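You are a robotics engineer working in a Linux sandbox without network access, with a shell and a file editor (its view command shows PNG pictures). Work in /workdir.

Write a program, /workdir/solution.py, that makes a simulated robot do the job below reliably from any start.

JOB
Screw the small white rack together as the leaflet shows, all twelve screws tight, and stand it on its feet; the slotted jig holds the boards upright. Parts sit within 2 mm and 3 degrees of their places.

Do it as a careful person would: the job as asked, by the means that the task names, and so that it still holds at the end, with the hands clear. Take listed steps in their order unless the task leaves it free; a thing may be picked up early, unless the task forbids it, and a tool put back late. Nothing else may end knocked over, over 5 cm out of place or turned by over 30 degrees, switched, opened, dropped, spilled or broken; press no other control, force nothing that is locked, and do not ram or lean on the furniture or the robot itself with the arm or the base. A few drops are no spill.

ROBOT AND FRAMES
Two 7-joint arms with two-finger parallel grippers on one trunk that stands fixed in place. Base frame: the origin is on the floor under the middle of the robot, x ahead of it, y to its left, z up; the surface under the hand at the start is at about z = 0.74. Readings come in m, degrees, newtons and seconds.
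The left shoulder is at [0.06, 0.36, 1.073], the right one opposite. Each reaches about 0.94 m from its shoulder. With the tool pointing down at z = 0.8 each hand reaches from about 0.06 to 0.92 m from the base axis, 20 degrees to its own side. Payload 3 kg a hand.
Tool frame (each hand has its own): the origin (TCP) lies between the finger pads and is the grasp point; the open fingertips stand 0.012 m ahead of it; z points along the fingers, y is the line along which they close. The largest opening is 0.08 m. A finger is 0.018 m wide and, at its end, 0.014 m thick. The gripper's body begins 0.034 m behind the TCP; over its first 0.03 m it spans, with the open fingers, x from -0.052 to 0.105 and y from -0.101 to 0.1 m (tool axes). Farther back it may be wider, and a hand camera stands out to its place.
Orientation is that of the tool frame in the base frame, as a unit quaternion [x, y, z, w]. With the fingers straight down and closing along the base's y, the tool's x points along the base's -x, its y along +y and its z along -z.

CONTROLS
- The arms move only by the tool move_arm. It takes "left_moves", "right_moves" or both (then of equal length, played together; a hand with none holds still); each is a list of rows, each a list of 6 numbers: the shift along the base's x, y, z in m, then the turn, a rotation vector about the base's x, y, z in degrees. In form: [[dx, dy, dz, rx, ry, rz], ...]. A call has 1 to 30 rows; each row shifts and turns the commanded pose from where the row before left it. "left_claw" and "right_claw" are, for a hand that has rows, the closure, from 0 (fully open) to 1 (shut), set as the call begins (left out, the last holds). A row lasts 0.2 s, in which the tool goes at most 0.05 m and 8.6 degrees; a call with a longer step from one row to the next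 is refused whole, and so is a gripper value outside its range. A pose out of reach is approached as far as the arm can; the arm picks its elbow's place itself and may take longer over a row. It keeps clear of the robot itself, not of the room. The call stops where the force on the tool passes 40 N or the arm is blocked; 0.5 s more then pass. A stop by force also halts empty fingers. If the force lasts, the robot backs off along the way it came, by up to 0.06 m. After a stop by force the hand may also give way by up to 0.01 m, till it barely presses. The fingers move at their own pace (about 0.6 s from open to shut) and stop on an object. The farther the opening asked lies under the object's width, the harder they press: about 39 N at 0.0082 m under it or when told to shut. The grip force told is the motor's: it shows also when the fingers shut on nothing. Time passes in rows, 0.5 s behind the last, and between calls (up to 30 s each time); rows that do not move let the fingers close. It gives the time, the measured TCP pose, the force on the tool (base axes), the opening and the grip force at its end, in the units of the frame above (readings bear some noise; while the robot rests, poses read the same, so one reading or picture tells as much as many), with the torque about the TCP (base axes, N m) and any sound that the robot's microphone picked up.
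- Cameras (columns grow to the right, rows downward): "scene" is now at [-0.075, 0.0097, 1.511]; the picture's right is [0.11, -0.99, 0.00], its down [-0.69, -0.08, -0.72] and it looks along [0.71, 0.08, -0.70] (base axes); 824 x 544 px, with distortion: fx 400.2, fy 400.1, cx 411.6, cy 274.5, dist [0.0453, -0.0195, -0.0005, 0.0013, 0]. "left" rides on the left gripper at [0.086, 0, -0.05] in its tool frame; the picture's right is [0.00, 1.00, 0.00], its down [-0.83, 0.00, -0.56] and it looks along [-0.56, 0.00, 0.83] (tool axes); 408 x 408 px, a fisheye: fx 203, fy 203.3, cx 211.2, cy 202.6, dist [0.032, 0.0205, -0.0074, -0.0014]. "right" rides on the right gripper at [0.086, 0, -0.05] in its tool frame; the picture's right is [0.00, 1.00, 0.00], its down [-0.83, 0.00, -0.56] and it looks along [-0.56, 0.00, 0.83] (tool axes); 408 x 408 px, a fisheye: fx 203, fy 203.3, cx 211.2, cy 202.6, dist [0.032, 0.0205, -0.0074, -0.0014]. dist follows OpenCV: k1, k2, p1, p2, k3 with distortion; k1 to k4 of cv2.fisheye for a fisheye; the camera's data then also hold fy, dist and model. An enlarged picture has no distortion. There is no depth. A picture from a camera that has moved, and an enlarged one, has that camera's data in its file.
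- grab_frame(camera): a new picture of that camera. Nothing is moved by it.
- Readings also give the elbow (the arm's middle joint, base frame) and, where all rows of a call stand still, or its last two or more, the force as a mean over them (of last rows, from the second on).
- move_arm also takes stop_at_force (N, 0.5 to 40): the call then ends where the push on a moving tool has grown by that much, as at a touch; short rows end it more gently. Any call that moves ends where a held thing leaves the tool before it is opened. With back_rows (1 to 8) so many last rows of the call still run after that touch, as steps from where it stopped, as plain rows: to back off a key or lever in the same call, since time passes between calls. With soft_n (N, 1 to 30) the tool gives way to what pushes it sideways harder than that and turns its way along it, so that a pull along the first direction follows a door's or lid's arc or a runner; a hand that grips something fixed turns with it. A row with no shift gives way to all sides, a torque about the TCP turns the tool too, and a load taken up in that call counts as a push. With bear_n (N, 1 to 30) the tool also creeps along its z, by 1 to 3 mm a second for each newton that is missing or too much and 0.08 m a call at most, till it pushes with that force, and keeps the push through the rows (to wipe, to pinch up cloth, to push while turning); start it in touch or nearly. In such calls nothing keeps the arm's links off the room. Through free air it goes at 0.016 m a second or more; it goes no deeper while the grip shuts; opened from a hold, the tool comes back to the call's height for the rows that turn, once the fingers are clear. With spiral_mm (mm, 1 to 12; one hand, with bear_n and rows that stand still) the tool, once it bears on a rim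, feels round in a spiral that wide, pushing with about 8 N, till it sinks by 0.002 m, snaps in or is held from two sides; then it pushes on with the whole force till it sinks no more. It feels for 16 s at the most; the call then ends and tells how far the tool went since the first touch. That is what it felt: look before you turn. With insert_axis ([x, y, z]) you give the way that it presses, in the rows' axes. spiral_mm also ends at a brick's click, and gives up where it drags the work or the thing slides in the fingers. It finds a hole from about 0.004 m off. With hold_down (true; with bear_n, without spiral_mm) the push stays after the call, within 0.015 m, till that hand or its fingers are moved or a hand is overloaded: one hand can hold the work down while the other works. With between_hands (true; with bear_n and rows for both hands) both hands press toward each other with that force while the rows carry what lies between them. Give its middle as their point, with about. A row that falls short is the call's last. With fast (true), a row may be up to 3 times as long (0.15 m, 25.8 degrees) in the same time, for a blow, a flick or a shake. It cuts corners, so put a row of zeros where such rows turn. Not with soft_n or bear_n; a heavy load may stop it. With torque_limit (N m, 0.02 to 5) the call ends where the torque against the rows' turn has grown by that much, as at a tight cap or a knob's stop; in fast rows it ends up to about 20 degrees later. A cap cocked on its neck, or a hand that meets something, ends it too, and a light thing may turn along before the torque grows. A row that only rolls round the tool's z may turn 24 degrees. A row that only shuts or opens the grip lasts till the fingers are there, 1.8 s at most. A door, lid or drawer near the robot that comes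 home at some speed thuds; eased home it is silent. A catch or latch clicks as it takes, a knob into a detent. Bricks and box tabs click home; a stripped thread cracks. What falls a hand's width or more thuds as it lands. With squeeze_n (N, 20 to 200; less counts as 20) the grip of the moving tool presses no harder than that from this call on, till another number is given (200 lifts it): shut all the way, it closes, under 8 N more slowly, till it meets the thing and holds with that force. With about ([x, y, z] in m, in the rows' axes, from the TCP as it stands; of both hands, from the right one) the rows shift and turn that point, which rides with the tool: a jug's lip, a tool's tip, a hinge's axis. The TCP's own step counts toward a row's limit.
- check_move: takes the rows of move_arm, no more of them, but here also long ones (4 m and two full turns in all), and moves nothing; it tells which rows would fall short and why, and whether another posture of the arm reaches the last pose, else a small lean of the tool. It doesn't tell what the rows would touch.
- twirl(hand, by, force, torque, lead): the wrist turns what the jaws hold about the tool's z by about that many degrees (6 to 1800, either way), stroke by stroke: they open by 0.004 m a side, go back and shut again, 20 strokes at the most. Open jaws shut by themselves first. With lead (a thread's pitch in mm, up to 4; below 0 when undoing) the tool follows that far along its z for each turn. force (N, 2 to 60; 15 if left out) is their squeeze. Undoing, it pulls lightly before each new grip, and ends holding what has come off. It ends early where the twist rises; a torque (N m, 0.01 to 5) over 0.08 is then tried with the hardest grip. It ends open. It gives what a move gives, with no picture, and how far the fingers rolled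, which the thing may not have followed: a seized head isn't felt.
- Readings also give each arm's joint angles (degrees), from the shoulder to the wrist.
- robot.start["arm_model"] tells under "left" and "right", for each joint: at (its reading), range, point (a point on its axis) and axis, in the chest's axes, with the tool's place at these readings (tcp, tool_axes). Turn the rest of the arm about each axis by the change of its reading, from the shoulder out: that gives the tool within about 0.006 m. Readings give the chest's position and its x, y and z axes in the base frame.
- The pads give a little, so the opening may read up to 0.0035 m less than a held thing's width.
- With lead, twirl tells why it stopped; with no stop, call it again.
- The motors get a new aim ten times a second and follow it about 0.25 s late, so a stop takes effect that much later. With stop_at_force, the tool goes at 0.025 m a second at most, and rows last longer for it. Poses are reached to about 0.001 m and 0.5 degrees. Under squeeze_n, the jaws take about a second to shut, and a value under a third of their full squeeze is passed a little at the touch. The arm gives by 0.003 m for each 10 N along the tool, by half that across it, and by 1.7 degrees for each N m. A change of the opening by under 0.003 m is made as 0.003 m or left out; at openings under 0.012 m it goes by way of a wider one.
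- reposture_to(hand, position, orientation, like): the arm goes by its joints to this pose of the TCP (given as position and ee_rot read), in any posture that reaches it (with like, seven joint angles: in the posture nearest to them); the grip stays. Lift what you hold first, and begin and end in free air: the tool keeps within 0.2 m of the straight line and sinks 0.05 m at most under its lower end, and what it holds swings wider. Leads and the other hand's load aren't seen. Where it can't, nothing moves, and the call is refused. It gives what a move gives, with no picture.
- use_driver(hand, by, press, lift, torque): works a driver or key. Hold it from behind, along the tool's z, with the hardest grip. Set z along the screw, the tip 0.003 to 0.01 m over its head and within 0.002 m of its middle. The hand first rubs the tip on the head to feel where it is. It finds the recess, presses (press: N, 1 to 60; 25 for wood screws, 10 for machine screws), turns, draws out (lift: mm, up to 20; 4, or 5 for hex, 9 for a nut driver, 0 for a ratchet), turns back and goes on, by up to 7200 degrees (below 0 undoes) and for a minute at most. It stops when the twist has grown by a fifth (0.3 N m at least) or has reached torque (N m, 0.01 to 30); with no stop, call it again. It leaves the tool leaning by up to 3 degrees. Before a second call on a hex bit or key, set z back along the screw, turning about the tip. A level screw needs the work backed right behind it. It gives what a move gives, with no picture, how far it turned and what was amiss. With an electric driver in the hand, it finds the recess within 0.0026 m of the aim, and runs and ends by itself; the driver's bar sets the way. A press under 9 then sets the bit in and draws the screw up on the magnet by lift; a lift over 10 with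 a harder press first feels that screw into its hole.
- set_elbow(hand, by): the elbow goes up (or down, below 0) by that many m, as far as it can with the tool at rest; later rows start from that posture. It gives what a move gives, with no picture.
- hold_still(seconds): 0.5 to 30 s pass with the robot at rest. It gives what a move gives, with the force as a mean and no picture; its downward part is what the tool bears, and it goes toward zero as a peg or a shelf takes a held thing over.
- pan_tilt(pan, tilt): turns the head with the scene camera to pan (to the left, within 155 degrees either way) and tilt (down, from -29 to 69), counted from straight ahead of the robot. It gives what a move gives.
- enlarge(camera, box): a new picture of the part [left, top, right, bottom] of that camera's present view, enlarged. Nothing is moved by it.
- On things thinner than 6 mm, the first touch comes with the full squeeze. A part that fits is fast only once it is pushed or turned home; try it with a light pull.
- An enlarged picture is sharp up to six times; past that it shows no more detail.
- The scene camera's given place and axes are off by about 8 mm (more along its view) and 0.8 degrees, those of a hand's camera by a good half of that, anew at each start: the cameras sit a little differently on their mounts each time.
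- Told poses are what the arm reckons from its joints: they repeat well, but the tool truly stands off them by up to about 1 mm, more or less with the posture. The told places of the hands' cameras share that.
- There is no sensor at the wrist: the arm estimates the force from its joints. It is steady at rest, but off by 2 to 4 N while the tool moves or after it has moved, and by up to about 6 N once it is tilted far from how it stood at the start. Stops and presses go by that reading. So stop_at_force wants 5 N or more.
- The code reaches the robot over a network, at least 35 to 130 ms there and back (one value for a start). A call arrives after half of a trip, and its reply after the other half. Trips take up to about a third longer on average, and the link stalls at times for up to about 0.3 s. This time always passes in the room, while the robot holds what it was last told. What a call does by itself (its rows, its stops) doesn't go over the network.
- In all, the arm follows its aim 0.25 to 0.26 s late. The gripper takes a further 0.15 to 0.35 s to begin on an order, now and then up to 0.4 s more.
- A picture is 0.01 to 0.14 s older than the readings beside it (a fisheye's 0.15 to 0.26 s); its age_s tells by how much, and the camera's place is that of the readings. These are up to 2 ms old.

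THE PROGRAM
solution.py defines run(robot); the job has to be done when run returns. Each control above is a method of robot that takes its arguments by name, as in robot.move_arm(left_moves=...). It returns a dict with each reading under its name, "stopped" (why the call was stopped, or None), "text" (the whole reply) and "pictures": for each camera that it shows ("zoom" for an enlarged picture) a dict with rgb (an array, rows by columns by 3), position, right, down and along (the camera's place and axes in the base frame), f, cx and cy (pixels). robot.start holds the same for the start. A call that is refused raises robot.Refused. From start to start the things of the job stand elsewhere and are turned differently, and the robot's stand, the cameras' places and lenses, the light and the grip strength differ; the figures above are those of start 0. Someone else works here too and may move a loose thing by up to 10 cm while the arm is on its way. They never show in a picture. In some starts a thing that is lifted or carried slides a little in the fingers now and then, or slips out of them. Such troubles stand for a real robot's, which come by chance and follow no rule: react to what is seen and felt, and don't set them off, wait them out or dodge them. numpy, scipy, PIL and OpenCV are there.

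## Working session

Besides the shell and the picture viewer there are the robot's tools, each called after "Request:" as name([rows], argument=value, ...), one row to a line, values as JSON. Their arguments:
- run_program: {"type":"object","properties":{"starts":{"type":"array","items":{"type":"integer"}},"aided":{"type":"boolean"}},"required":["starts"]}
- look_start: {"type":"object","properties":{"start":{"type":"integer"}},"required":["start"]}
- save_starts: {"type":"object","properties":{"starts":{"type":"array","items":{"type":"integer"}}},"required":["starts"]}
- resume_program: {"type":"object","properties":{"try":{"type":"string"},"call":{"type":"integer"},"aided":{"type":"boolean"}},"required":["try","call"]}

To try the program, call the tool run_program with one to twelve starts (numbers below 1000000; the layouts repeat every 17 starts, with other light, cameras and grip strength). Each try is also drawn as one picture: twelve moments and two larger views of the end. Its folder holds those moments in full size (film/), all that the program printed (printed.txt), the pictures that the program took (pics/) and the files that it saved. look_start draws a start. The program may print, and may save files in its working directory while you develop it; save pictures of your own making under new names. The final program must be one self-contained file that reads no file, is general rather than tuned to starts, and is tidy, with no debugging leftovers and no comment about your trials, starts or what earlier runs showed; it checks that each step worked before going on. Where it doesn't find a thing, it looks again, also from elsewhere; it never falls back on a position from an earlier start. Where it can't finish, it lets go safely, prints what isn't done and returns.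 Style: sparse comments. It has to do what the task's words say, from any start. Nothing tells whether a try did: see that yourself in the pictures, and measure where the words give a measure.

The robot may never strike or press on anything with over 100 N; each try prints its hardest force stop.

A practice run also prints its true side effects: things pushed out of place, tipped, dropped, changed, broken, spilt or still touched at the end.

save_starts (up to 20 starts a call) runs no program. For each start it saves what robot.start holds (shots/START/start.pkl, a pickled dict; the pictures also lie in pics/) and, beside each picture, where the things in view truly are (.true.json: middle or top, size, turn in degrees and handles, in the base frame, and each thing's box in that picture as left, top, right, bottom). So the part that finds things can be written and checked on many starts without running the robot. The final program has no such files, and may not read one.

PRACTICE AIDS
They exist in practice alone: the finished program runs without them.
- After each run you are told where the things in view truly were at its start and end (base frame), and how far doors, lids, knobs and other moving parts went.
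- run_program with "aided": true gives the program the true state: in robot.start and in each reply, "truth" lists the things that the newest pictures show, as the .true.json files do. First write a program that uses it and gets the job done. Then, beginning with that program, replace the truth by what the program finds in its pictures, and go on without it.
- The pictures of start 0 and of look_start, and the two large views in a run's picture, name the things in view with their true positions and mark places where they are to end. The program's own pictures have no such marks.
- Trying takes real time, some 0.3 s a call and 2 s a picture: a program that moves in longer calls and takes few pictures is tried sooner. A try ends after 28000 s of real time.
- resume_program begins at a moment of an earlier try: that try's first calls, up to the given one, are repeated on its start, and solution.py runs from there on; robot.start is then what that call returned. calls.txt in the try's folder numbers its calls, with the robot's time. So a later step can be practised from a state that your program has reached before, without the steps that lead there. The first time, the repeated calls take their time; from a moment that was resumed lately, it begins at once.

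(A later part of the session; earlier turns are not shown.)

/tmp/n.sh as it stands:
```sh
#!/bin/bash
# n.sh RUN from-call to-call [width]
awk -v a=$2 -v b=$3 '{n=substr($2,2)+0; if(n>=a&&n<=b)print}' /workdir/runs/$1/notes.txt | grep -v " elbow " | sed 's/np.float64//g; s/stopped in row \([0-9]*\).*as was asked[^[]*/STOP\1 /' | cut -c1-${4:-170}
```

Request:
run_program(starts=[80,81,82,83,84,85,86,87,88,89,90,91], aided=true)

```text
start 80: the program ran to its end; ended at 1996 s after 1530 calls; force stops 0; side effects: none; picture: runs/053_start80/film.png
truly, at the start (base frame, m): small ladder frame middle [0.645, 0.0, 0.747], turned -90.0 degrees; small shelf board middle [0.734, 0.46, 0.795], turned -5.0 degrees; small shelf board middle [0.73, 0.41, 0.795], turned -5.0 degrees; small shelf board middle [0.726, 0.36, 0.795], turned -5.0 degrees; small ladder frame middle [0.756, 0.26, 0.765], turned 173.0 degrees; black screw middle [0.614, -0.233, 0.763], turned -89.0 degrees; black screw middle [0.699, -0.184, 0.743], turned 112.0 degrees; black screw middle [0.612, -0.407, 0.743], turned -170.0 degrees; black screw middle [0.769, -0.34, 0.751], turned -2.0 degrees; black screw middle [0.641, -0.189, 0.743], turned -16.0 degrees; cross screwdriver middle [0.824, -0.345, 0.843], turned -90.0 degrees; electric cross screwdriver middle [0.822, -0.256, 0.901], turned -90.0 degrees; screw holder middle [0.73, -0.3, 0.775], turned -90.0 degrees; way bar (green end pushed in: it drives in; red: o middle [0.817, -0.256, 0.85], slid to 0.005 (shut -0.005, open 0.005); electric cross screwdriver shaft middle [0.823, -0.255, 0.797], turned to -0.1 degrees (shut 0.0, open 360.0); shelf board insert middle [0.723, 0.335, 0.755], turned -95.0 degrees
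truly, at the end (base frame, m): small ladder frame middle [0.621, -0.093, 0.895], turned 89.0 degrees; small shelf board middle [0.621, -0.001, 0.975], turned 90.0 degrees; small shelf board middle [0.621, -0.001, 0.875], turned 90.0 degrees; small shelf board middle [0.621, -0.002, 0.775], turned 90.0 degrees; small ladder frame middle [0.621, 0.091, 0.895], turned 159.0 degrees; black screw middle [0.593, -0.085, 0.775], turned -180.0 degrees; black screw middle [0.649, -0.085, 0.975], turned -180.0 degrees; black screw middle [0.649, 0.082, 0.775], turned 180.0 degrees; black screw middle [0.593, -0.085, 0.875], turned -180.0 degrees; desk fan middle [0.3, -0.865, 1.149], turned -180.0 degrees
truly, parts that move: way bar (green end pushed in: it drives in; red: o slides from -5 (shut) to 5 (open) mm: 5 at the start, 5 to 5 on the way, 5 at the end; electric cross screwdriver shaft turns from 0 (shut) to 360 (open) degrees: -0.1 at the start, -39686.2 to -0.1 on the way, -39685.2 at the end
DONE

start 81: the program ran to its end; ended at 2497 s after 1781 calls; force stops 3, the hardest at 40 N; side effects: none; picture: runs/053_start81/film.png
truly, at the start (base frame, m): small ladder frame middle [0.695, 0.0, 0.747], turned -90.0 degrees; small shelf board middle [0.793, 0.463, 0.795], turned -1.0 degrees; small shelf board middle [0.792, 0.413, 0.795], turned -1.0 degrees; small shelf board middle [0.79, 0.363, 0.795], turned -1.0 degrees; small ladder frame middle [0.788, 0.256, 0.765], turned -1.0 degrees; desk fan speed dial middle [0.35, -0.795, 0.997], turned to 0.0 degrees (shut 0.0, open 120.0); desk fan middle [0.35, -0.865, 1.149], turned -180.0 degrees; top white chest drawer middle [0.15, -0.795, 0.81], slid to 0.0 (shut 0.0, open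 0.343); slotted jig middle [0.847, 0.024, 0.76], turned -88.0 degrees; shelf board insert middle [0.79, 0.338, 0.755], turned -91.0 degrees
truly, at the end (base frame, m): small ladder frame middle [0.671, -0.091, 0.895], turned 90.0 degrees; small shelf board middle [0.672, 0.001, 0.975], turned 90.0 degrees; small shelf board middle [0.672, 0.001, 0.875], turned 90.0 degrees; small shelf board middle [0.672, 0.001, 0.775], turned 90.0 degrees; small ladder frame middle [0.673, 0.093, 0.895], turned 69.0 degrees; desk fan middle [0.35, -0.865, 1.149], turned -180.0 degrees
truly, parts that move: desk fan speed dial turns from 0 (shut) to 120 (open) degrees: 0 at the start, 0 to 0 on the way, 0 at the end; top white chest drawer slides from 0 (shut) to 343 (open) mm: 0 at the start, 0 to 0 on the way, 0 at the end; way bar (green end pushed in: it drives in; red: o slides from -5 (shut) to 5 (open) mm: 5 at the start, 5 to 5 on the way, 5 at the end; electric cross screwdriver shaft turns from 0 (shut) to 360 (open) degrees: -0.1 at the start, -32996.4 to -0.1 on the way, -32996.4 at the end
DONE

start 82: the program ran to its end; ended at 1463 s after 1158 calls; force stops 1, the hardest at 40 N; side effects: dr power is still touched; picture: runs/053_start82/film.png
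truly, at the start (base frame, m): small ladder frame middle [0.645, 0.05, 0.747], turned -90.0 degrees; small shelf board middle [0.758, 0.499, 0.795], turned 1.0 degrees; small shelf board middle [0.759, 0.449, 0.795], turned 1.0 degrees; small shelf board middle [0.759, 0.399, 0.795], turned 1.0 degrees; small ladder frame middle [0.726, 0.299, 0.765], turned 177.0 degrees; black screw middle [0.66, -0.137, 0.743], turned -113.0 degrees; black screw middle [0.616, -0.272, 0.763], turned -91.0 degrees; black screw middle [0.769, -0.247, 0.751], turned -89.0 degrees; black screw middle [0.768, -0.312, 0.751], turned 128.0 degrees; electric cross screwdriver middle [0.822, -0.206, 0.901], turned -90.0 degrees; shelf board insert middle [0.76, 0.374, 0.755], turned -89.0 degrees; slotted jig middle [0.789, 0.045, 0.76], turned -88.0 degrees; cross screwdriver middle [0.824, -0.295, 0.843], turned -90.0 degrees; way bar (green end pushed in: it drives in; red: o middle [0.817, -0.206, 0.85], slid to 0.005 (shut -0.005, open 0.005); screw holder middle [0.73, -0.25, 0.775], turned -90.0 degrees; electric cross screwdriver shaft middle [0.823, -0.205, 0.797], turned to -0.1 degrees (shut 0.0, open 360.0)
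truly, at the end (base frame, m): small ladder frame middle [0.629, 0.065, 0.925], turned 95.0 degrees; small shelf board middle [0.622, 0.144, 0.833], turned 95.0 degrees; small shelf board middle [0.631, 0.045, 0.833], turned -87.0 degrees; small shelf board middle [0.64, -0.055, 0.833], turned -84.0 degrees; small ladder frame middle [0.726, 0.299, 0.765], turned 177.0 degrees; black screw middle [0.593, 0.141, 0.93], turned 47.0 degrees; black screw middle [0.612, -0.057, 0.917], turned -164.0 degrees; black screw middle [0.668, -0.052, 0.917], turned -156.0 degrees; black screw middle [0.65, 0.146, 0.929], turned 131.0 degrees; black screw middle [0.659, 0.047, 0.917], turned 170.0 degrees; black screw middle [0.769, -0.312, 0.751], turned 122.0 degrees; electric cross screwdriver middle [0.651, 0.144, 1.11], turned -64.0 degrees; way bar (green end pushed in: it drives in; red: o middle [0.646, 0.142, 1.059], slid to 0.005 (shut -0.005, open 0.005); electric cross screwdriver shaft middle [0.651, 0.145, 1.006], turned to -14478.4 degrees (shut 0.0, open 360.0); slotted jig middle [0.631, 0.045, 0.76], turned -85.0 degrees
truly, parts that move: way bar (green end pushed in: it drives in; red: o slides from -5 (shut) to 5 (open) mm: 5 at the start, 5 to 5 on the way, 5 at the end; electric cross screwdriver shaft turns from 0 (shut) to 360 (open) degrees: -0.1 at the start, -14478.4 to -0.1 on the way, -14478.4 at the end
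Traceback (most recent call last):
  File "solution.py", line 2653, in go
    j.persist(step,tries=tries)
    ~~~~~~~~~^^^^^^^^^^^^^^^^^^
  File "solution.py", line 1166, in persist
    return step(*arguments)
  File "solution.py", line 2425, in screw_frame
    self.persist(self.drive, index, tries=6)
    ~~~~~~~~~~~~^^^^^^^^^^^^^^^^^^^^^^^^^^^^
  File "solution.py", line 1169, in persist
    raise Failure(trouble) from None
<run_path>.Failure: the bit does not find the recess

start 83: the program ran to its end; ended at 1962 s after 1379 calls; force stops 0; side effects: none; picture: runs/053_start83/film.png
truly, at the start (base frame, m): small ladder frame middle [0.645, 0.0, 0.747], turned -90.0 degrees; small shelf board middle [0.718, 0.454, 0.795], turned 2.0 degrees; small shelf board middle [0.72, 0.404, 0.795], turned 2.0 degrees; small shelf board middle [0.722, 0.354, 0.795], turned 2.0 degrees; small ladder frame middle [0.727, 0.247, 0.765], turned 2.0 degrees; black screw middle [0.586, -0.185, 0.743], turned 117.0 degrees; black screw middle [0.625, -0.179, 0.743], turned -170.0 degrees; electric cross screwdriver middle [0.822, -0.256, 0.901], turned -90.0 degrees; way bar (green end pushed in: it drives in; red: o middle [0.817, -0.256, 0.85], slid to 0.005 (shut -0.005, open 0.005); screw holder middle [0.73, -0.3, 0.775], turned -90.0 degrees; cross screwdriver middle [0.824, -0.345, 0.843], turned -90.0 degrees; slotted jig middle [0.8, -0.028, 0.76], turned -88.0 degrees; shelf board insert middle [0.723, 0.329, 0.755], turned -88.0 degrees
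truly, at the end (base frame, m): small ladder frame middle [0.622, -0.097, 0.895], turned 90.0 degrees; small shelf board middle [0.622, -0.005, 0.975], turned 90.0 degrees; small shelf board middle [0.622, -0.005, 0.875], turned 90.0 degrees; small shelf board middle [0.623, -0.006, 0.775], turned 90.0 degrees; small ladder frame middle [0.623, 0.087, 0.895], turned 89.0 degrees; black screw middle [0.594, -0.089, 0.975], turned 180.0 degrees; desk fan speed dial middle [0.3, -0.795, 0.997], turned to 0.0 degrees (shut 0.0, open 120.0); desk fan middle [0.3, -0.865, 1.149], turned -180.0 degrees
truly, parts that move: way bar (green end pushed in: it drives in; red: o slides from -5 (shut) to 5 (open) mm: 5 at the start, 5 to 5 on the way, 5 at the end; electric cross screwdriver shaft turns from 0 (shut) to 360 (open) degrees: -0.1 at the start, -34446.7 to -0.1 on the way, -34446.7 at the end; desk fan speed dial turns from 0 (shut) to 120 (open) degrees: 0 at the start, 0 to 0 on the way, 0 at the end
DONE

start 84: the program ran to its end; ended at 2071 s after 1484 calls; force stops 0; side effects: none; picture: runs/053_start84/film.png
truly, at the start (base frame, m): small ladder frame middle [0.597, -0.078, 0.747], turned -92.0 degrees; small shelf board middle [0.736, 0.413, 0.795], turned -2.0 degrees; small shelf board middle [0.734, 0.363, 0.795], turned -2.0 degrees; small shelf board middle [0.733, 0.313, 0.795], turned -2.0 degrees; small ladder frame middle [0.75, 0.189, 0.765], turned 171.0 degrees; black screw middle [0.591, -0.468, 0.743], turned 136.0 degrees; black screw middle [0.614, -0.327, 0.763], turned -90.0 degrees; shelf board insert middle [0.732, 0.288, 0.755], turned -92.0 degrees; screw holder middle [0.73, -0.35, 0.775],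 turned -90.0 degrees; electric cross screwdriver middle [0.822, -0.306, 0.901], turned -90.0 degrees; cross screwdriver middle [0.824, -0.395, 0.843], turned -90.0 degrees; way bar (green end pushed in: it drives in; red: o middle [0.817, -0.306, 0.85], slid to 0.005 (shut -0.005, open 0.005); slotted jig middle [0.782, -0.052, 0.76], turned -93.0 degrees; electric cross screwdriver shaft middle [0.823, -0.305, 0.797], turned to -0.1 degrees (shut 0.0, open 360.0)
truly, at the end (base frame, m): small ladder frame middle [0.624, -0.141, 0.895], turned 89.0 degrees; small shelf board middle [0.625, -0.048, 0.975], turned 90.0 degrees; small shelf board middle [0.624, -0.049, 0.875], turned 90.0 degrees; small shelf board middle [0.624, -0.049, 0.775], turned 90.0 degrees; small ladder frame middle [0.625, 0.043, 0.895], turned 99.0 degrees; black screw middle [0.653, 0.035, 0.974], turned 180.0 degrees; black screw middle [0.596, -0.133, 0.775], turned 180.0 degrees; cross screwdriver middle [0.819, -0.397, 0.843], turned -91.0 degrees; screw holder middle [0.728, -0.35, 0.775], turned -91.0 degrees
truly, parts that move: way bar (green end pushed in: it drives in; red: o slides from -5 (shut) to 5 (open) mm: 5 at the start, 5 to 5 on the way, 5 at the end; electric cross screwdriver shaft turns from 0 (shut) to 360 (open) degrees: -0.1 at the start, -33074.2 to -0.1 on the way, -33073.2 at the end
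DONE

start 85: the program ran to its end; ended at 2367 s after 1724 calls; force stops 0; side effects: none; picture: runs/053_start85/film.png
truly, at the start (base frame, m): small ladder frame middle [0.645, 0.1, 0.747], turned -90.0 degrees; small shelf board middle [0.732, 0.559, 0.795], turned 3.0 degrees; small shelf board middle [0.735, 0.509, 0.795], turned 3.0 degrees; small shelf board middle [0.738, 0.459, 0.795], turned 3.0 degrees; small ladder frame middle [0.725, 0.346, 0.765], turned 174.0 degrees; electric cross screwdriver middle [0.822, -0.156, 0.901], turned -90.0 degrees; screw holder middle [0.73, -0.2, 0.775], turned -90.0 degrees; cross screwdriver middle [0.824, -0.245, 0.843], turned -90.0 degrees; way bar (green end pushed in: it drives in; red: o middle [0.817, -0.156, 0.85], slid to 0.005 (shut -0.005, open 0.005)
truly, at the end (base frame, m): small ladder frame middle [0.622, 0.006, 0.895], turned 87.0 degrees; small shelf board middle [0.622, 0.098, 0.975], turned 90.0 degrees; small shelf board middle [0.622, 0.098, 0.875], turned 90.0 degrees; small shelf board middle [0.622, 0.098, 0.775], turned 90.0 degrees; small ladder frame middle [0.622, 0.19, 0.895], turned 155.0 degrees; black screw middle [0.594, 0.014, 0.975], turned -180.0 degrees; desk fan speed dial middle [0.3, -0.695, 0.997], turned to 0.0 degrees (shut 0.0, open 120.0); desk fan middle [0.3, -0.765, 1.149], turned -180.0 degrees
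truly, parts that move: way bar (green end pushed in: it drives in; red: o slides from -5 (shut) to 5 (open) mm: 5 at the start, 5 to 5 on the way, 5 at the end; desk fan speed dial turns from 0 (shut) to 120 (open) degrees: 0 at the start, 0 to 0 on the way, 0 at the end; electric cross screwdriver shaft turns from 0 (shut) to 360 (open) degrees: -0.1 at the start, -32675.7 to -0.1 on the way, -32675.7 at the end
DONE

start 86: the program ran to its end; ended at 2072 s after 1543 calls; force stops 0; side effects: none; picture: runs/053_start86/film.png
truly, at the start (base frame, m): small ladder frame middle [0.645, 0.0, 0.747], turned -90.0 degrees; small shelf board middle [0.75, 0.464, 0.795], turned -4.0 degrees; small shelf board middle [0.746, 0.415, 0.795], turned -4.0 degrees; small shelf board middle [0.743, 0.365, 0.795], turned -4.0 degrees; small ladder frame middle [0.735, 0.258, 0.765], turned -4.0 degrees; electric cross screwdriver middle [0.822, -0.256, 0.901], turned -90.0 degrees; cross screwdriver middle [0.824, -0.345, 0.843], turned -90.0 degrees; screw holder middle [0.73, -0.3, 0.775], turned -90.0 degrees; way bar (green end pushed in: it drives in; red: o middle [0.817, -0.256, 0.85], slid to 0.005 (shut -0.005, open 0.005); slotted jig middle [0.787, 0.015, 0.76], turned -91.0 degrees
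truly, at the end (base frame, m): small ladder frame middle [0.627, -0.092, 0.895], turned 89.0 degrees; small shelf board middle [0.627, 0.0, 0.975], turned 90.0 degrees; small shelf board middle [0.627, 0.0, 0.875], turned 90.0 degrees; small shelf board middle [0.627, 0.0, 0.775], turned 90.0 degrees; small ladder frame middle [0.627, 0.092, 0.895], turned 93.0 degrees; desk fan middle [0.3, -0.865, 1.149], turned -180.0 degrees
truly, parts that move: way bar (green end pushed in: it drives in; red: o slides from -5 (shut) to 5 (open) mm: 5 at the start, 5 to 5 on the way, 5 at the end; electric cross screwdriver shaft turns from 0 (shut) to 360 (open) degrees: -0.1 at the start, -38640.2 to -0.1 on the way, -38640.2 at the end
DONE

start 87: the program ran to its end; ended at 878 s after 545 calls; force stops 1, the hardest at 40 N; side effects: dr shelf3 is still touched; picture: runs/053_start87/film.png
truly, at the start (base frame, m): small ladder frame middle [0.695, 0.1, 0.747], turned -90.0 degrees; small shelf board middle [0.804, 0.564, 0.795], turned -6.0 degrees; small shelf board middle [0.799, 0.514, 0.795], turned -6.0 degrees; small shelf board middle [0.793, 0.464, 0.795], turned -6.0 degrees; small ladder frame middle [0.782, 0.358, 0.765], turned -6.0 degrees; black screw middle [0.666, -0.223, 0.763], turned -90.0 degrees; black screw middle [0.706, -0.081, 0.743], turned 112.0 degrees; black screw middle [0.805, -0.156, 0.751], turned 33.0 degrees; black screw middle [0.66, -0.084, 0.743], turned -107.0 degrees; black screw middle [0.805, -0.24, 0.751], turned 28.0 degrees; black screw middle [0.833, -0.318, 0.743], turned -72.0 degrees; electric cross screwdriver middle [0.872, -0.156, 0.901], turned -90.0 degrees; way bar (green end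 pushed in: it drives in; red: o middle [0.867, -0.156, 0.85], slid to 0.005 (shut -0.005, open 0.005); cross screwdriver middle [0.874, -0.245, 0.843], turned -90.0 degrees; slotted jig middle [0.851, 0.105, 0.76], turned -87.0 degrees; screw holder middle [0.78, -0.2, 0.775], turned -90.0 degrees
truly, at the end (base frame, m): small ladder frame middle [0.783, 0.358, 0.779], turned -6.0 degrees; small shelf board middle [0.804, 0.564, 0.795], turned -6.0 degrees; small shelf board middle [0.799, 0.514, 0.795], turned -6.0 degrees; small shelf board middle [0.663, -0.006, 0.871], turned 6.0 degrees; small ladder frame middle [0.782, 0.358, 0.765], turned -6.0 degrees; black screw middle [0.666, -0.221, 0.763], turned -90.0 degrees; black screw middle [0.723, -0.251, 0.77], turned 65.0 degrees; black screw middle [0.644, -0.279, 0.769], turned -91.0 degrees; black screw middle [0.723, -0.185, 0.77], turned 87.0 degrees; black screw middle [0.806, -0.239, 0.751], turned 30.0 degrees; black screw middle [0.833, -0.318, 0.743], turned -72.0 degrees; slotted jig middle [0.669, 0.093, 0.76], turned -91.0 degrees; desk fan speed dial middle [0.35, -0.695, 0.997], turned to 0.0 degrees (shut 0.0, open 120.0); way bar (green end pushed in: it drives in; red: o middle [0.87, -0.154, 0.851], slid to 0.005 (shut -0.005, open 0.005); screw holder middle [0.781, -0.199, 0.775], turned -90.0 degrees; electric cross screwdriver middle [0.876, -0.154, 0.901], turned -90.0 degrees
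truly, parts that move: way bar (green end pushed in: it drives in; red: o slides from -5 (shut) to 5 (open) mm: 5 at the start, 5 to 5 on the way, 5 at the end; top white chest drawer slides from 0 (shut) to 343 (open) mm: 0 at the start, 0 to 0 on the way, 0 at the end; electric cross screwdriver shaft turns from 0 (shut) to 360 (open) degrees: -0.1 at the start, -0.1 to -0.1 on the way, -0.1 at the end; desk fan speed dial turns from 0 (shut) to 120 (open) degrees: 0 at the start, 0 to 0 on the way, 0 at the end
Traceback (most recent call last):
  File "solution.py", line 2653, in go
    j.persist(step,tries=tries)
    ~~~~~~~~~^^^^^^^^^^^^^^^^^^
  File "solution.py", line 1166, in persist
    return step(*arguments)
  File "solution.py", line 1534, in stand_boards
    self.persist(self.insert_board, board, slot)
    ~~~~~~~~~~~~^^^^^^^^^^^^^^^^^^^^^^^^^^^^^^^^
  File "solution.py", line 1169, in persist
    raise Failure(trouble) from None
<run_path>.Failure: the left arm fell short by 13 mm, 1 degrees

start 88: the program ran to its end; ended at 1934 s after 1549 calls; force stops 0; side effects: dr power is still touched; picture: runs/053_start88/film.png
truly, at the start (base frame, m): small ladder frame middle [0.645, -0.05, 0.747], turned -90.0 degrees; small shelf board middle [0.717, 0.403, 0.795], turned 0.0 degrees; small shelf board middle [0.717, 0.353, 0.795], turned 0.0 degrees; small shelf board middle [0.717, 0.303, 0.795], turned 0.0 degrees; small ladder frame middle [0.716, 0.196, 0.765], turned 0.0 degrees; electric cross screwdriver middle [0.822, -0.306, 0.901], turned -90.0 degrees; cross screwdriver middle [0.824, -0.395, 0.843], turned -90.0 degrees; screw holder middle [0.73, -0.35, 0.775], turned -90.0 degrees
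truly, at the end (base frame, m): small ladder frame middle [0.612, -0.031, 0.925], turned 91.0 degrees; small shelf board middle [0.612, 0.049, 0.833], turned 167.0 degrees; small shelf board middle [0.613, -0.05, 0.833], turned -92.0 degrees; small shelf board middle [0.614, -0.151, 0.833], turned -86.0 degrees; small ladder frame middle [0.716, 0.195, 0.765], turned 0.0 degrees; black screw middle [0.64, 0.049, 0.93], turned -99.0 degrees; black screw middle [0.641, -0.05, 0.917], turned -154.0 degrees; black screw middle [0.642, -0.15, 0.917], turned 123.0 degrees; black screw middle [0.584, 0.049, 0.93], turned -54.0 degrees; electric cross screwdriver middle [0.638, 0.047, 1.11], turned -69.0 degrees; way bar (green end pushed in: it drives in; red: o middle [0.635, 0.046, 1.06], slid to 0.005 (shut -0.005, open 0.005); electric cross screwdriver shaft middle [0.64, 0.049, 1.006], turned to -14614.1 degrees (shut 0.0, open 360.0); slotted jig middle [0.613, -0.051, 0.76], turned -90.0 degrees
truly, parts that move: way bar (green end pushed in: it drives in; red: o slides from -5 (shut) to 5 (open) mm: 5 at the start, 5 to 5 on the way, 5 at the end; electric cross screwdriver shaft turns from 0 (shut) to 360 (open) degrees: -0.1 at the start, -14614.1 to -0.1 on the way, -14614.1 at the end
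Traceback (most recent call last):
  File "solution.py", line 2653, in go
    j.persist(step,tries=tries)
    ~~~~~~~~~^^^^^^^^^^^^^^^^^^
  File "solution.py", line 1166, in persist
    return step(*arguments)
  File "solution.py", line 2425, in screw_frame
    self.persist(self.drive, index, tries=6)
    ~~~~~~~~~~~~^^^^^^^^^^^^^^^^^^^^^^^^^^^^
  File "solution.py", line 1169, in persist
    raise Failure(trouble) from None
<run_path>.Failure: the bit does not find the recess

start 89: the program ran to its end; ended at 2404 s after 1608 calls; force stops 0; side effects: none; picture: runs/053_start89/film.png
truly, at the start (base frame, m): small ladder frame middle [0.695, 0.0, 0.747], turned -90.0 degrees; small shelf board middle [0.802, 0.468, 0.795], turned -3.0 degrees; small shelf board middle [0.799, 0.418, 0.795], turned -3.0 degrees; small shelf board middle [0.796, 0.368, 0.795], turned -3.0 degrees; small ladder frame middle [0.79, 0.261, 0.765], turned -3.0 degrees; black screw middle [0.635, -0.403, 0.743], turned 162.0 degrees; black screw middle [0.674, -0.187, 0.743], turned 173.0 degrees; electric cross screwdriver middle [0.872, -0.256, 0.901], turned -90.0 degrees; way bar (green end pushed in: it drives in; red: o middle [0.867, -0.256, 0.85], slid to 0.005 (shut -0.005, open 0.005); screw holder middle [0.78, -0.3, 0.775], turned -90.0 degrees; cross screwdriver middle [0.874, -0.345, 0.843], turned -90.0 degrees; electric cross screwdriver shaft middle [0.873, -0.255, 0.797], turned to -0.1 degrees (shut 0.0, open 360.0); shelf board insert middle [0.795, 0.343, 0.755], turned -93.0 degrees; slotted jig middle [0.843, 0.027, 0.76], turned -89.0 degrees
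truly, at the end (base frame, m): small ladder frame middle [0.663, 0.002, 0.747], turned -90.0 degrees; small shelf board middle [0.664, -0.078, 0.839], turned 88.0 degrees; small shelf board middle [0.663, 0.022, 0.839], turned 90.0 degrees; small shelf board middle [0.663, 0.122, 0.839], turned 89.0 degrees; small ladder frame middle [0.662, 0.002, 0.931], turned -90.0 degrees; black screw middle [0.635, -0.078, 0.939], turned 35.0 degrees; black screw middle [0.868, -0.592, 0.743], turned -152.0 degrees; black screw middle [0.816, -0.397, 0.743], turned 92.0 degrees; black screw middle [0.691, 0.022, 0.755], turned 152.0 degrees; screw holder middle [0.779, -0.302, 0.775], turned -90.0 degrees; cross screwdriver middle [0.873, -0.345, 0.843], turned -90.0 degrees; electric cross screwdriver shaft middle [0.871, -0.256, 0.797], turned to -26723.9 degrees (shut 0.0, open 360.0); way bar (green end pushed in: it drives in; red: o middle [0.866, -0.256, 0.85], slid to 0.005 (shut -0.005, open 0.005); electric cross screwdriver middle [0.871, -0.255, 0.901], turned -91.0 degrees; slotted jig middle [0.837, 0.026, 0.76], turned -89.0 degrees; rack leaflet middle [1.099, -0.086, 0.873], turned -106.0 degrees
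truly, parts that move: way bar (green end pushed in: it drives in; red: o slides from -5 (shut) to 5 (open) mm: 5 at the start, 5 to 5 on the way, 5 at the end; electric cross screwdriver shaft turns from 0 (shut) to 360 (open) degrees: -0.1 at the start, -26723.9 to -0.1 on the way, -26723.9 at the end
Traceback (most recent call last):
  File "solution.py", line 2653, in go
    j.persist(step,tries=tries)
    ~~~~~~~~~^^^^^^^^^^^^^^^^^^
  File "solution.py", line 1166, in persist
    return step(*arguments)
  File "solution.py", line 2422, in screw_frame
    self.persist(self.set_screw, index, tries=8)
    ~~~~~~~~~~~~^^^^^^^^^^^^^^^^^^^^^^^^^^^^^^^^
  File "solution.py", line 1169, in persist
    raise Failure(trouble) from None
<run_path>.Failure: the screw has rolled

start 90: the program ran to its end; ended at 1955 s after 1415 calls; force stops 1, the hardest at 40 N; side effects: none; picture: runs/053_start90/film.png
truly, at the start (base frame, m): small ladder frame middle [0.695, 0.05, 0.747], turned -90.0 degrees; small shelf board middle [0.782, 0.514, 0.795], turned -2.0 degrees; small shelf board middle [0.78, 0.464, 0.795], turned -2.0 degrees; small shelf board middle [0.778, 0.414, 0.795], turned -2.0 degrees; small ladder frame middle [0.774, 0.307, 0.765], turned -2.0 degrees; black screw middle [0.665, -0.132, 0.743], turned -178.0 degrees; shelf board insert middle [0.777, 0.389, 0.755], turned -92.0 degrees; electric cross screwdriver middle [0.872, -0.206, 0.901], turned -90.0 degrees; screw holder middle [0.78, -0.25, 0.775], turned -90.0 degrees; cross screwdriver middle [0.874, -0.295, 0.843], turned -90.0 degrees; way bar (green end pushed in: it drives in; red: o middle [0.867, -0.206, 0.85], slid to 0.005 (shut -0.005, open 0.005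); slotted jig middle [0.853, 0.042, 0.76], turned -85.0 degrees; electric cross screwdriver shaft middle [0.873, -0.205, 0.797], turned to -0.1 degrees (shut 0.0, open 360.0)
truly, at the end (base frame, m): small ladder frame middle [0.671, -0.042, 0.895], turned 91.0 degrees; small shelf board middle [0.671, 0.05, 0.975], turned 90.0 degrees; small shelf board middle [0.671, 0.05, 0.875], turned 90.0 degrees; small shelf board middle [0.671, 0.049, 0.775], turned 90.0 degrees; small ladder frame middle [0.671, 0.142, 0.895], turned 69.0 degrees; black screw middle [0.643, -0.034, 0.775], turned 180.0 degrees; desk fan speed dial middle [0.35, -0.745, 0.997], turned to 0.0 degrees (shut 0.0, open 120.0); desk fan middle [0.35, -0.815, 1.149], turned -180.0 degrees
truly, parts that move: way bar (green end pushed in: it drives in; red: o slides from -5 (shut) to 5 (open) mm: 5 at the start, 5 to 5 on the way, 5 at the end; electric cross screwdriver shaft turns from 0 (shut) to 360 (open) degrees: -0.1 at the start, -38629.3 to -0.1 on the way, -38629.3 at the end; desk fan speed dial turns from 0 (shut) to 120 (open) degrees: 0 at the start, 0 to 0 on the way, 0 at the end
DONE

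start 91: the program ran to its end; ended at 987 s after 630 calls; force stops 1, the hardest at 40 N; side effects: dr power is still touched; picture: runs/053_start91/film.png
truly, at the start (base frame, m): small ladder frame middle [0.672, 0.048, 0.747], turned -90.0 degrees; small shelf board middle [0.767, 0.519, 0.795], turned 4.0 degrees; small shelf board middle [0.771, 0.47, 0.795], turned 4.0 degrees; small shelf board middle [0.774, 0.42, 0.795], turned 4.0 degrees; small ladder frame middle [0.781, 0.313, 0.765], turned 4.0 degrees; black screw middle [0.627, -0.35, 0.743], turned 177.0 degrees; slotted jig middle [0.851, 0.052, 0.76], turned -86.0 degrees; electric cross screwdriver middle [0.872, -0.206, 0.901], turned -90.0 degrees; cross screwdriver middle [0.874, -0.295, 0.843], turned -90.0 degrees; screw holder middle [0.78, -0.25, 0.775], turned -90.0 degrees; way bar (green end pushed in: it drives in; red: o middle [0.867, -0.206, 0.85], slid to 0.005 (shut -0.005, open 0.005)
truly, at the end (base frame, m): small ladder frame middle [0.783, 0.312, 0.779], turned 3.0 degrees; small shelf board middle [0.767, 0.519, 0.795], turned 4.0 degrees; small shelf board middle [0.771, 0.47, 0.795], turned 4.0 degrees; small shelf board middle [0.774, 0.42, 0.795], turned 4.0 degrees; small ladder frame middle [0.781, 0.313, 0.765], turned 4.0 degrees; black screw middle [0.941, -0.168, 0.743], turned 66.0 degrees; black screw middle [0.627, -0.35, 0.743], turned 177.0 degrees; electric cross screwdriver middle [0.942, -0.154, 0.976], turned -90.0 degrees; way bar (green end pushed in: it drives in; red: o middle [0.936, -0.154, 0.926], slid to 0.005 (shut -0.005, open 0.005); electric cross screwdriver shaft middle [0.94, -0.154, 0.872], turned to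 -74.5 degrees (shut 0.0, open 360.0); cross screwdriver middle [0.876, -0.3, 0.843], turned -89.0 degrees; screw holder middle [0.781, -0.257, 0.775], turned -89.0 degrees; rack leaflet middle [1.117, 0.037, 0.873], turned -78.0 degrees; slotted jig middle [0.671, 0.049, 0.76], turned -86.0 degrees
truly, parts that move: way bar (green end pushed in: it drives in; red: o slides from -5 (shut) to 5 (open) mm: 5 at the start, 5 to 5 on the way, 5 at the end; desk fan speed dial turns from 0 (shut) to 120 (open) degrees: 0 at the start, 0 to 0 on the way, 0 at the end; desk fan vanes turns from 0 (shut) to 180 (open) degrees: 0 at the start, 0 to 0 on the way, 0 at the end; electric cross screwdriver shaft turns from 0 (shut) to 360 (open) degrees: -0.1 at the start, -74.5 to -0.1 on the way, -74.5 at the end
Traceback (most recent call last):
  File "solution.py", line 2098, in gather_screws
    if not self.free_up(awkward, self.jig_home is not None):
           ~~~~~~~~~~~~^^^^^^^^^^^^^^^^^^^^^^^^^^^^^^^^^^^^
  File "solution.py", line 2083, in free_up
    if len(self.raked) < 24 and self.rake(screws):
                                ~~~~~~~~~^^^^^^^^
  File "solution.py", line 2064, in rake
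    self.persist(self.return_driver)
    ~~~~~~~~~~~~^^^^^^^^^^^^^^^^^^^^
  File "solution.py", line 1169, in persist
    raise Failure(trouble) from None
<run_path>.Failure: no clear way for the right hand
```

```bash
cd /workdir; for s in 82 88; do echo == $s; grep -E "trying again|misses" runs/053_start$s/notes.txt | cut -c1-150 | tail -14; done; /tmp/n.sh 053_start88 1370 1450 130 | grep -v -E "edges|holes"
```

```text
== 82
 624.7 #456 misses 1.5 [-1.1938  1.3785 -0.8875  0.5944 -1.4328  0.5937 -1.1351  0.2494 -1.5789  0.3653 -1.2874  0.1947]
 642.8 #480 misses 1.0 [-0.1855  0.2902  0.0232 -0.0507  0.2009 -0.3584  0.3689 -0.3059  0.7884 -0.4148  1.0338 -0.1585]
 956.5 #709 the bit does not find the recess; trying again
1050.9 #791 the bit does not find the recess; trying again
1149.3 #876 the bit does not find the recess; trying again
1253.8 #966 the bit does not find the recess; trying again
1295.6 #1005 the bit does not find the recess; trying again
1341.0 #1047 the bit does not find the recess; trying again
1373.5 #1076 the bit does not find the recess; trying again
1416.8 #1116 the bit does not find the recess; trying again
== 88
1065.8 #746 misses 1.3 [ 0.5325 -0.3219  0.6059 -0.6857  0.0334 -0.6496  0.2271 -0.7856  0.9065 -0.9723  1.0975 -0.8953]
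1081.4 #769 misses 1.5 [ 0.8045  0.3955  0.972   0.0193  0.2883 -0.2571  0.5658 -0.3944  1.1316 -0.9052  1.4663 -0.8303]
1098.0 #794 misses 1.1 [ 0.6144  0.121   0.7063 -0.2465  0.0665 -0.2893  0.2589 -0.439   0.9403 -0.5992  1.161  -0.5447]
1424.6 #1047 the bit does not find the recess; trying again
1464.4 #1088 the bit does not find the recess; trying again
1503.1 #1127 the bit does not find the recess; trying again
1573.2 #1192 the bit does not find the recess; trying again
1613.9 #1232 the bit does not find the recess; trying again
1650.5 #1268 the bit does not find the recess; trying again
1729.3 #1343 the bit does not find the recess; trying again
1774.5 #1389 the bit does not find the recess; trying again
1815.0 #1430 the bit does not find the recess; trying again
1851.8 #1466 the bit does not find the recess; trying again
1894.7 #1510 the bit does not find the recess; trying again
1759.3 #1373 seat [0.8329 0.8925 2.1082] [ 0.5 -2.2  2.2]
1766.2 #1380 seat [-1.1139 -0.2627  0.9289] [ 0.7 -1.8 -0.2]
1772.8 #1387 seat [-0.4448 -0.6881  0.7878] [ 0.  -2.2  0.6]
1774.5 #1389 the bit does not find the recess; trying again
1775.8 #1391 bit [-0.1079  0.0014  0.    ]
1781.5 #1395 bit [-0.0202  0.0003  0.0373]
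1784.3 #1399 stud 4 [0.1917 0.2052 0.    ] [ 0.8574 -0.2759 11.5414]
1788.2 #1402 seat [-1.1986 -0.5163 -1.1155] [ 0.3 -2.6  1.3]
1793.9 #1408 seat [-1.501  -0.3568 -0.9263] [ 0.6 -2.2 -0.7]
1800.7 #1415 seat [-0.2665 -0.3879 -0.904 ] [-0.5 -1.3  2.1]
1806.4 #1421 seat [-0.7551 -0.0482 -1.3891] [ 0.  -2.   1.3]
1813.3 #1428 seat [-1.0505 -0.7443 -1.2254] [-0.5 -1.8  1.7]
1815.0 #1430 the bit does not find the recess; trying again
1816.2 #1432 bit [-0.3232  0.0041 -0.    ]
1822.0 #1436 bit [-0.0179  0.0002  0.0331]
1824.8 #1440 stud 4 [0.0238 0.3793 0.    ] [ 0.9324 -0.3771 11.2154]
1828.6 #1443 seat [-0.8613 -0.3203 -0.6728] [-0.2 -2.2  1.9]
1833.1 #1447 seat [-1.4801 -0.3437 -0.5951] [ 1.  -1.3  1.7]
```

```bash
cd /workdir; /tmp/n.sh 053_start88 990 1135 110 | grep -v -E "edges|holes" | cut -d' ' -f2- ; for r in 051_start69 051_start72 053_start80 053_start85; do grep " seat " runs/$r/notes.txt | sed 's/[][]/ /g' | awk '{printf "%.1f ", $6}'; echo; done
```

```text
#993 stud 1 [ 0.2751 -0.1938  0.    ] [-1.     -1.1495 12.3079]
#996 seat [-0.1364  1.4411 -1.9138] [1.  0.1 1.4]
#998 run -3.2040550320049377 [-1.2 -2.3 25.9] [-0.05, 0.23, 0.5]
#999 run -3.4040550320049157 [-0.9 -2.1 25. ] [-0.18, 0.07, 0.5]
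#1005 stud 1 [-0.4166  0.7716  0.    ] [ 0.1548  0.1044 -0.4198]
#1007 bit [0.0122 0.9999 0.    ]
#1011 bit [-0.3825  0.0046  0.7113]
#1015 stud 2 [0.5061 0.2798 0.    ] [ 0.1687  0.4043 12.0264]
#1018 seat [-0.4145  0.1346 -1.1242] [ 0.7 -2.4  1. ]
#1025 seat [-0.6092 -0.0873 -1.0267] [ 0.3 -1.3  0.5]
#1032 seat [ 1.3348  0.0899 -0.7883] [ 0.3 -0.6  1.4]
#1039 seat [-1.163   1.0082 -1.0248] [ 1.3 -2.3 -0.2]
#1045 seat [-0.6762 -0.1383  1.5282] [-0.4 -0.7  0. ]
#1047 the bit does not find the recess; trying again
#1049 bit [-0.5517 -1.1872  0.    ]
#1053 bit [ 0.4515 -0.0056 -0.8346]
#1057 stud 2 [ 0.4601 -0.1132  0.    ] [ 0.2789 -0.5293 11.717 ]
#1063 seat [-0.6005 -0.023  -0.9536] [ 0.1 -0.9  1.1]
#1067 seat [-0.79    0.1405 -1.054 ] [ 0.  -1.7  2.1]
#1073 seat [1.2967 0.2481 1.6646] [-0.2 -1.2  2.1]
#1080 seat [-1.1855  0.6825 -0.9182] [-0.3 -1.3  1.2]
#1086 seat [ 0.2962 -1.9537  1.7757] [ 1.1 -1.1  3.3]
#1088 the bit does not find the recess; trying again
#1090 bit [ 0.314  -0.8065  0.    ]
#1094 bit [-0.0265  0.0003  0.0493]
#1098 stud 2 [0.4921 0.2064 0.    ] [ 0.1829 -0.5088 11.7797]
#1101 seat [-0.6597 -0.1659 -1.225 ] [ 0.1 -2.   1.2]
#1105 seat [-1.3136  0.0007 -1.2107] [-0.5 -0.6  2. ]
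#1111 seat [1.2457 0.1632 1.181 ] [-0.1 -1.2  2.1]
#1118 seat [0.2471 1.5636 1.1624] [ 0.3 -1.1  1.9]
#1125 seat [-0.8115 -0.6861 -1.24  ] [-1.1 -0.6  1.5]
#1127 the bit does not find the recess; trying again
#1129 bit [ 0.0025  0.2    -0.    ]
#1133 bit [ 0.0654 -0.0008 -0.1217]
-2.6 -2.7 -3.2 -2.7 -3.2 -3.3 -2.9 -2.8 -2.9 -3.9 -2.4 -2.7 
-1.9 -2.2 -1.6 -1.7 -1.6 -1.9 -1.9 -1.9 -1.8 -2.5 -2.0 -2.2 
-1.4 -0.1 -0.1 0.0 -2.8 -2.9 -2.8 -2.5 -1.9 -2.6 -2.2 -1.7 -2.4 -2.4 -3.0 -2.5 -2.8 
-2.5 -1.5 -2.0 -1.4 -2.7 -0.2 0.2 -1.7 -0.1 -2.2 -1.5 -0.2 -0.2 -2.1 -1.8 -0.3 -2.3 -2.1 -1.8 
```

```bash
cd /workdir; cat > /tmp/d2.py <<'E'
import glob,re,sys,numpy as np,collections
num=lambda s:[float(x) for x in re.findall(r'-?\d+\.?\d*(?:e-?\d+)?',s)]
A=[]
for f in sorted(sum((glob.glob(f'/workdir/runs/{a}_*/notes.txt') for a in sys.argv[1:]),[])):
    run=f.split('/')[-2]; out=[]; cur=None
    for l in open(f):
        if ' stud ' in l:
            v=num(l.split(' stud ')[1]); cur=[v[-1],[],'']
            if v[-1]>5: out.append(cur)
        if ' seat ' in l and cur: cur[1].append(num(l.split(' seat ')[1])[2]+cur[0])
        if ' pressed ' in l and cur: cur[2]='P'
    A+=[(run,*o) for o in out]
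    print(run[4:],' '.join(f"{p:.0f}{s}:"+'/'.join(f'{h:.1f}' for h in H[:3]) for p,H,s in out[:9]))
E
python3 /tmp/d2.py 051 053
```

```text
start68 15P:13.6 13:10.7 13:10.4 13:10.3 15P:13.4 13:11.1 13:10.7 13:10.3 13:10.8
start69 13:10.2 13:10.1 13:9.9 13:10.3 13:10.3 13:10.1 13:10.2 13:10.1 13:10.2
start70 13:10.9 13:10.4 13:10.7 13:10.8 14:10.7 14:10.5 16P:10.4 13:10.5 13:10.8
start71 13:11.2 13:10.6 13:10.4 13:10.9 12:10.7 12:10.6
start72 13:10.9 13:10.3 13:11.0 13:10.8 13:11.0 13:10.8 13:10.6 12:10.6 13:10.8
start73 16P:13.5 13: 13:10.6 13:10.5 13:10.6 13:10.6 15P:13.3 13:10.5 15P:13.4
start74 16P:13.3 14:10.5 13:10.4 13:10.6 14:11.2 13:10.7 16P:13.8 14:10.9 14:10.9
start75 12:11.0/10.7/13.1 12:10.4/10.2/12.6 12:10.8/10.4 12:10.4 12:10.5 12:10.6/10.6/10.7 12:10.5
start76 12:10.5 12:10.8 12:10.6 12:12.8/11.2/11.1 12:10.1 12:10.6 12:13.0/10.4 15P:13.4 15P:12.9
start77 16P:10.5 13:10.5 13:10.6 13:10.7 13:10.4 13:10.8 13:10.6 13:10.7 13:10.8
start78 13:10.7 13:10.4 13:10.7 14:10.8 13:10.7 13:10.5 13:10.7 13:10.3 13:10.5
start79 13:10.9 13:13.2/11.0 13:10.9 13:10.9 13:10.6 13:11.3 15P:15.7/13.3 13:10.8 13:11.1
start80 13:11.8/13.1/13.0 13:10.4 13:10.4 13:10.8 13:11.2 13:10.9 13:10.9 12: 12:10.3
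start81 13:10.3 13:10.6 13:10.6 13:10.5 13:10.5 13:10.6 14:10.8 13:10.5 13:10.7
start82 12:10.3 12:11.0/10.6/13.0 12:10.4/10.8/12.9 12:10.8/10.6/13.3 12:12.8/11.1/13.2 12:11.2/10.9/13.6 12:10.5/10.8/11.0 12:10.7/10.9/12.7 11:10.8/10.6/13.1
start83 16P:12.7 13:11.6 13:11.1 13:10.9 13:12.5/13.0/13.7 13:10.8 14:10.7 16P:15.1/14.4/13.7 13:11.2
start84 15P:10.3 13:10.7 12:10.4 13:10.9 12:10.5 12:10.3 12:10.9 12:10.2 12:10.5
start85 13:10.6 13:11.6 13:11.0 13:12.1/10.8 13:12.7/13.1/11.2 13:13.4/11.3 13:11.4 13:12.9/12.8/10.9 13:11.5
start86 13:12.6/10.7 13:12.9/12.8/13.3 13:10.8 13:10.4 13:10.5 13:11.2 13:11.0 13:12.7/10.3 12:
start87 
start88 12:10.2 12:10.4 12:10.9/11.0/11.2 12:10.8/10.7/13.4 12:10.6/10.6/13.0 12:10.1 12:10.5/10.6/13.2 12:10.8/10.4/10.9 12:10.8/10.9/13.4
start89 13:12.7/11.1/10.7 12: 11:10.3/9.8 13:12.6/10.6 13:11.0 13:10.8 13:11.0 13:12.8/10.7
start90 13:13.2/10.9 13:10.7 13:13.1/11.1 13:12.9/10.7 13:10.7 13:13.0/13.7/11.6 13:11.0 12: 12:11.7/9.9
start91 
```

```bash
cd /workdir; /tmp/n.sh 053_start87 440 545 170 | grep -v -E " holes " | cut -d' ' -f2- | tail -32; awk '$1>=462 && $1<=500' runs/053_start87/moves.txt | cut -c1-215
```

```text
760.1 #441 edges board 140 0.88 [0.7947 0.4631 0.796 ] [ 0.   0.  -6.4]
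761.9 #443 edges board 131 0.96 [0.7945 0.463  0.796 ] [ 0.    0.   -6.33]
775.0 #453 board in hand 0.82 [ 0.2166  1.0881 -0.9137] [0.0066 0.0438 0.0778]
775.0 #453 slot -0.5 -0.040668355802962804
785.2 #461 short 14.038079936204317 [(-0.001, 0.015, 0), (0, 0.038, 0)] [0.8 1.8 1.2] [0.0, -0.44, 0.16]
793.2 #469 board in hand 0.73 [ 1.1924 -0.0489  0.608 ] [-0.0008 -1.8408 -0.5341]
793.2 #469 slot 0.1 -0.04561258115473577
799.8 #476 short 31.443467544160498 [(0.006, 0.007, 8)] [ 2.1  4.2 -1. ] [-0.11, -0.46, 0.03]
805.3 #483 board in hand 0.87 [-1.0724  0.0361 -0.2323] [-0.0278  1.8111  0.5575]
805.3 #483 slot -1.8000000000000003 -0.03922388443903014
810.2 #489 short 33.75139738752297 [(0.006, 0.007, 8)] [ 1.4  2.6 -0.1] [-0.08, -0.38, 0.0]
815.6 #496 board in hand 0.84 [-0.0108 -0.0112 -0.0248] [-0.0002  0.0274 -0.0193]
815.6 #496 slot -1.3000000000000003 -0.04237633981288136
821.9 #503 short 33.142796031968125 [(0.006, 0.007, 8)] [0.8 1.4 0.4] [-0.14, -0.42, 0.28]
823.1 #504 the board does not go into its slot; trying again
832.0 #511 edges jig 322 0.85 [0.6692 0.0929 0.7805] [ 0.    0.   -0.49]
832.0 #511 edges jig 208 0.66 [0.6701 0.193  0.7805] [ 0.    0.   -0.47]
832.0 #511 edges jig 192 0.49 [ 0.6682 -0.007   0.7805] [ 0.    0.   -0.69]
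836.6 #515 edges jig 322 0.83 [0.6695 0.093  0.7805] [ 0.    0.   -0.42]
848.4 #522 board in hand 0.85 [-0.0671  0.0028  0.0216] [-0.0017  0.1749  0.03  ]
848.4 #522 slot -1.8000000000000003 -0.040842468633946805
851.6 #526 the left arm fell short by 13 mm, 1 degrees; trying again
852.6 #527 the left arm fell short by 13 mm, 1 degrees; trying again
860.6 #533 edges jig 327 0.84 [0.6692 0.0929 0.7805] [ 0.    0.   -0.51]
860.6 #533 edges jig 206 0.66 [0.6702 0.1931 0.7805] [ 0.    0.   -0.49]
860.6 #533 edges jig 202 0.51 [ 0.6682 -0.007   0.7805] [ 0.    0.   -0.68]
865.2 #537 edges jig 343 0.95 [0.6693 0.0928 0.7805] [ 0.    0.   -0.53]
875.9 #543 board in hand 0.88 [0.0775 0.0359 0.0065] [ 0.0072 -0.0614  0.0131]
875.9 #543 slot -1.6 -0.04091385083141722
462 move_arm l [0.6346, -0.0052, 0.8574] q [30.2, 37.9, 11.2, 115.7, -135.6, 64.6, -24.0] F [-1.5, 4.2, 16.7] w 0.014  
463 move_arm l [0.6336, -0.005, 0.8765] q [30.1, 35.0, 11.3, 117.0, -134.8, 63.2, -24.9] F [1.1, 1.5, -5.5] w 0.014  
464 move_arm l [0.6339, -0.0042, 0.9172] q [29.6, 29.6, 11.5, 118.7, -132.9, 60.3, -27.6] F [1.3, 1.2, -4.6] w 0.014  
465 reposture_to l [0.6268, -0.0044, 0.9366] q [31.8, 28.6, 10.9, 121.4, -135.5, 69.0, -24.7] F [1.1, 1.9, -3.9] w 0.014  
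466 move_arm l [0.6261, -0.0047, 0.8956] q [32.6, 34.2, 10.4, 119.7, -136.9, 72.1, -22.2] F [2.2, 2.6, -3.3] w 0.014  
467 move_arm l [0.6266, -0.0045, 0.8864] q [32.7, 35.5, 10.2, 119.2, -137.1, 72.7, -21.7] F [1.5, 1.3, -1.3] w 0.014  
471 move_arm l [0.6259, -0.0042, 0.8806] q [33.3, 36.8, 10.0, 119.0, -137.7, 75.0, -20.4] F [2.1, 3.3, -2.3] w 0.014  
473 move_arm l [0.628, -0.0052, 0.8815] q [33.2, 36.9, 9.9, 118.6, -137.7, 74.6, -20.9] F [0.9, 5.3, -2.4] w 0.014  
475 move_arm l [0.6265, -0.0044, 0.8822] q [33.3, 36.8, 10.0, 119.0, -137.8, 75.4, -20.2] F [1.6, 3.7, -2.8] w 0.014  
476 move_arm l [0.6261, -0.0056, 0.8751] q [33.6, 38.0, 9.8, 118.5, -138.0, 76.2, -19.4] F [2.1, 4.2, -1.0] w 0.014 stopped in row 6 (left hand): the force on the tool changed by as much as was asked; the commanded 
477 move_arm l [0.6265, -0.0052, 0.8852] q [33.5, 36.5, 9.9, 119.1, -137.8, 75.3, -19.8] F [2.7, 1.0, -5.0] w 0.014  
478 move_arm l [0.6262, -0.006, 0.9244] q [33.1, 31.0, 10.1, 121.0, -136.6, 72.4, -22.0] F [3.5, 0.9, -2.6] w 0.014  
479 reposture_to l [0.6267, -0.0049, 0.9366] q [32.9, 29.3, 10.1, 121.5, -136.3, 71.3, -23.1] F [-0.6, 1.5, -5.2] w 0.014  
480 move_arm l [0.6267, -0.0055, 0.8971] q [33.6, 34.7, 9.5, 119.8, -138.0, 73.9, -20.4] F [1.1, 1.5, -3.4] w 0.014  
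481 move_arm l [0.6265, -0.0046, 0.8865] q [33.7, 36.0, 9.4, 119.4, -138.2, 74.6, -19.8] F [2.2, 1.2, -2.5] w 0.014  
485 move_arm l [0.6265, -0.0069, 0.8817] q [33.5, 36.2, 9.7, 118.6, -137.0, 72.6, -21.4] F [2.6, 3.6, -1.6] w 0.014  
487 move_arm l [0.6267, -0.008, 0.8814] q [33.5, 36.3, 9.7, 118.4, -136.7, 72.5, -21.8] F [1.5, 4.0, -1.2] w 0.014  
489 move_arm l [0.6264, -0.0082, 0.8775] q [33.8, 37.1, 9.6, 118.2, -136.8, 73.4, -21.2] F [1.4, 2.6, -0.1] w 0.014 stopped in row 5 (left hand): the force on the tool changed by as much as was asked; the commanded 
490 move_arm l [0.6267, -0.0086, 0.8874] q [33.5, 35.5, 9.8, 118.6, -136.4, 71.9, -21.9] F [1.1, 1.0, -4.0] w 0.014  
491 move_arm l [0.6269, -0.0083, 0.9274] q [33.0, 29.9, 10.0, 120.5, -135.0, 69.0, -24.2] F [1.2, 3.0, -3.5] w 0.014  
492 reposture_to l [0.6273, -0.006, 0.9363] q [32.9, 28.8, 9.8, 121.0, -135.1, 68.8, -24.4] F [1.0, 1.5, -4.6] w 0.014  
493 move_arm l [0.6265, -0.0077, 0.8974] q [33.7, 34.1, 9.4, 119.4, -136.8, 71.5, -21.9] F [1.5, 1.7, -3.7] w 0.014  
494 move_arm l [0.6268, -0.0073, 0.8872] q [33.8, 35.4, 9.3, 118.9, -137.1, 72.0, -21.3] F [1.0, 0.8, -1.0] w 0.014  
498 move_arm l [0.6266, -0.0073, 0.8812] q [33.9, 36.2, 9.2, 118.6, -137.2, 72.4, -20.9] F [0.4, 0.9, -2.3] w 0.014  
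500 move_arm l [0.6265, -0.0068, 0.8811] q [33.9, 36.2, 9.2, 118.7, -137.3, 72.3, -20.8] F [0.8, -1.1, -1.6] w 0.014  
```

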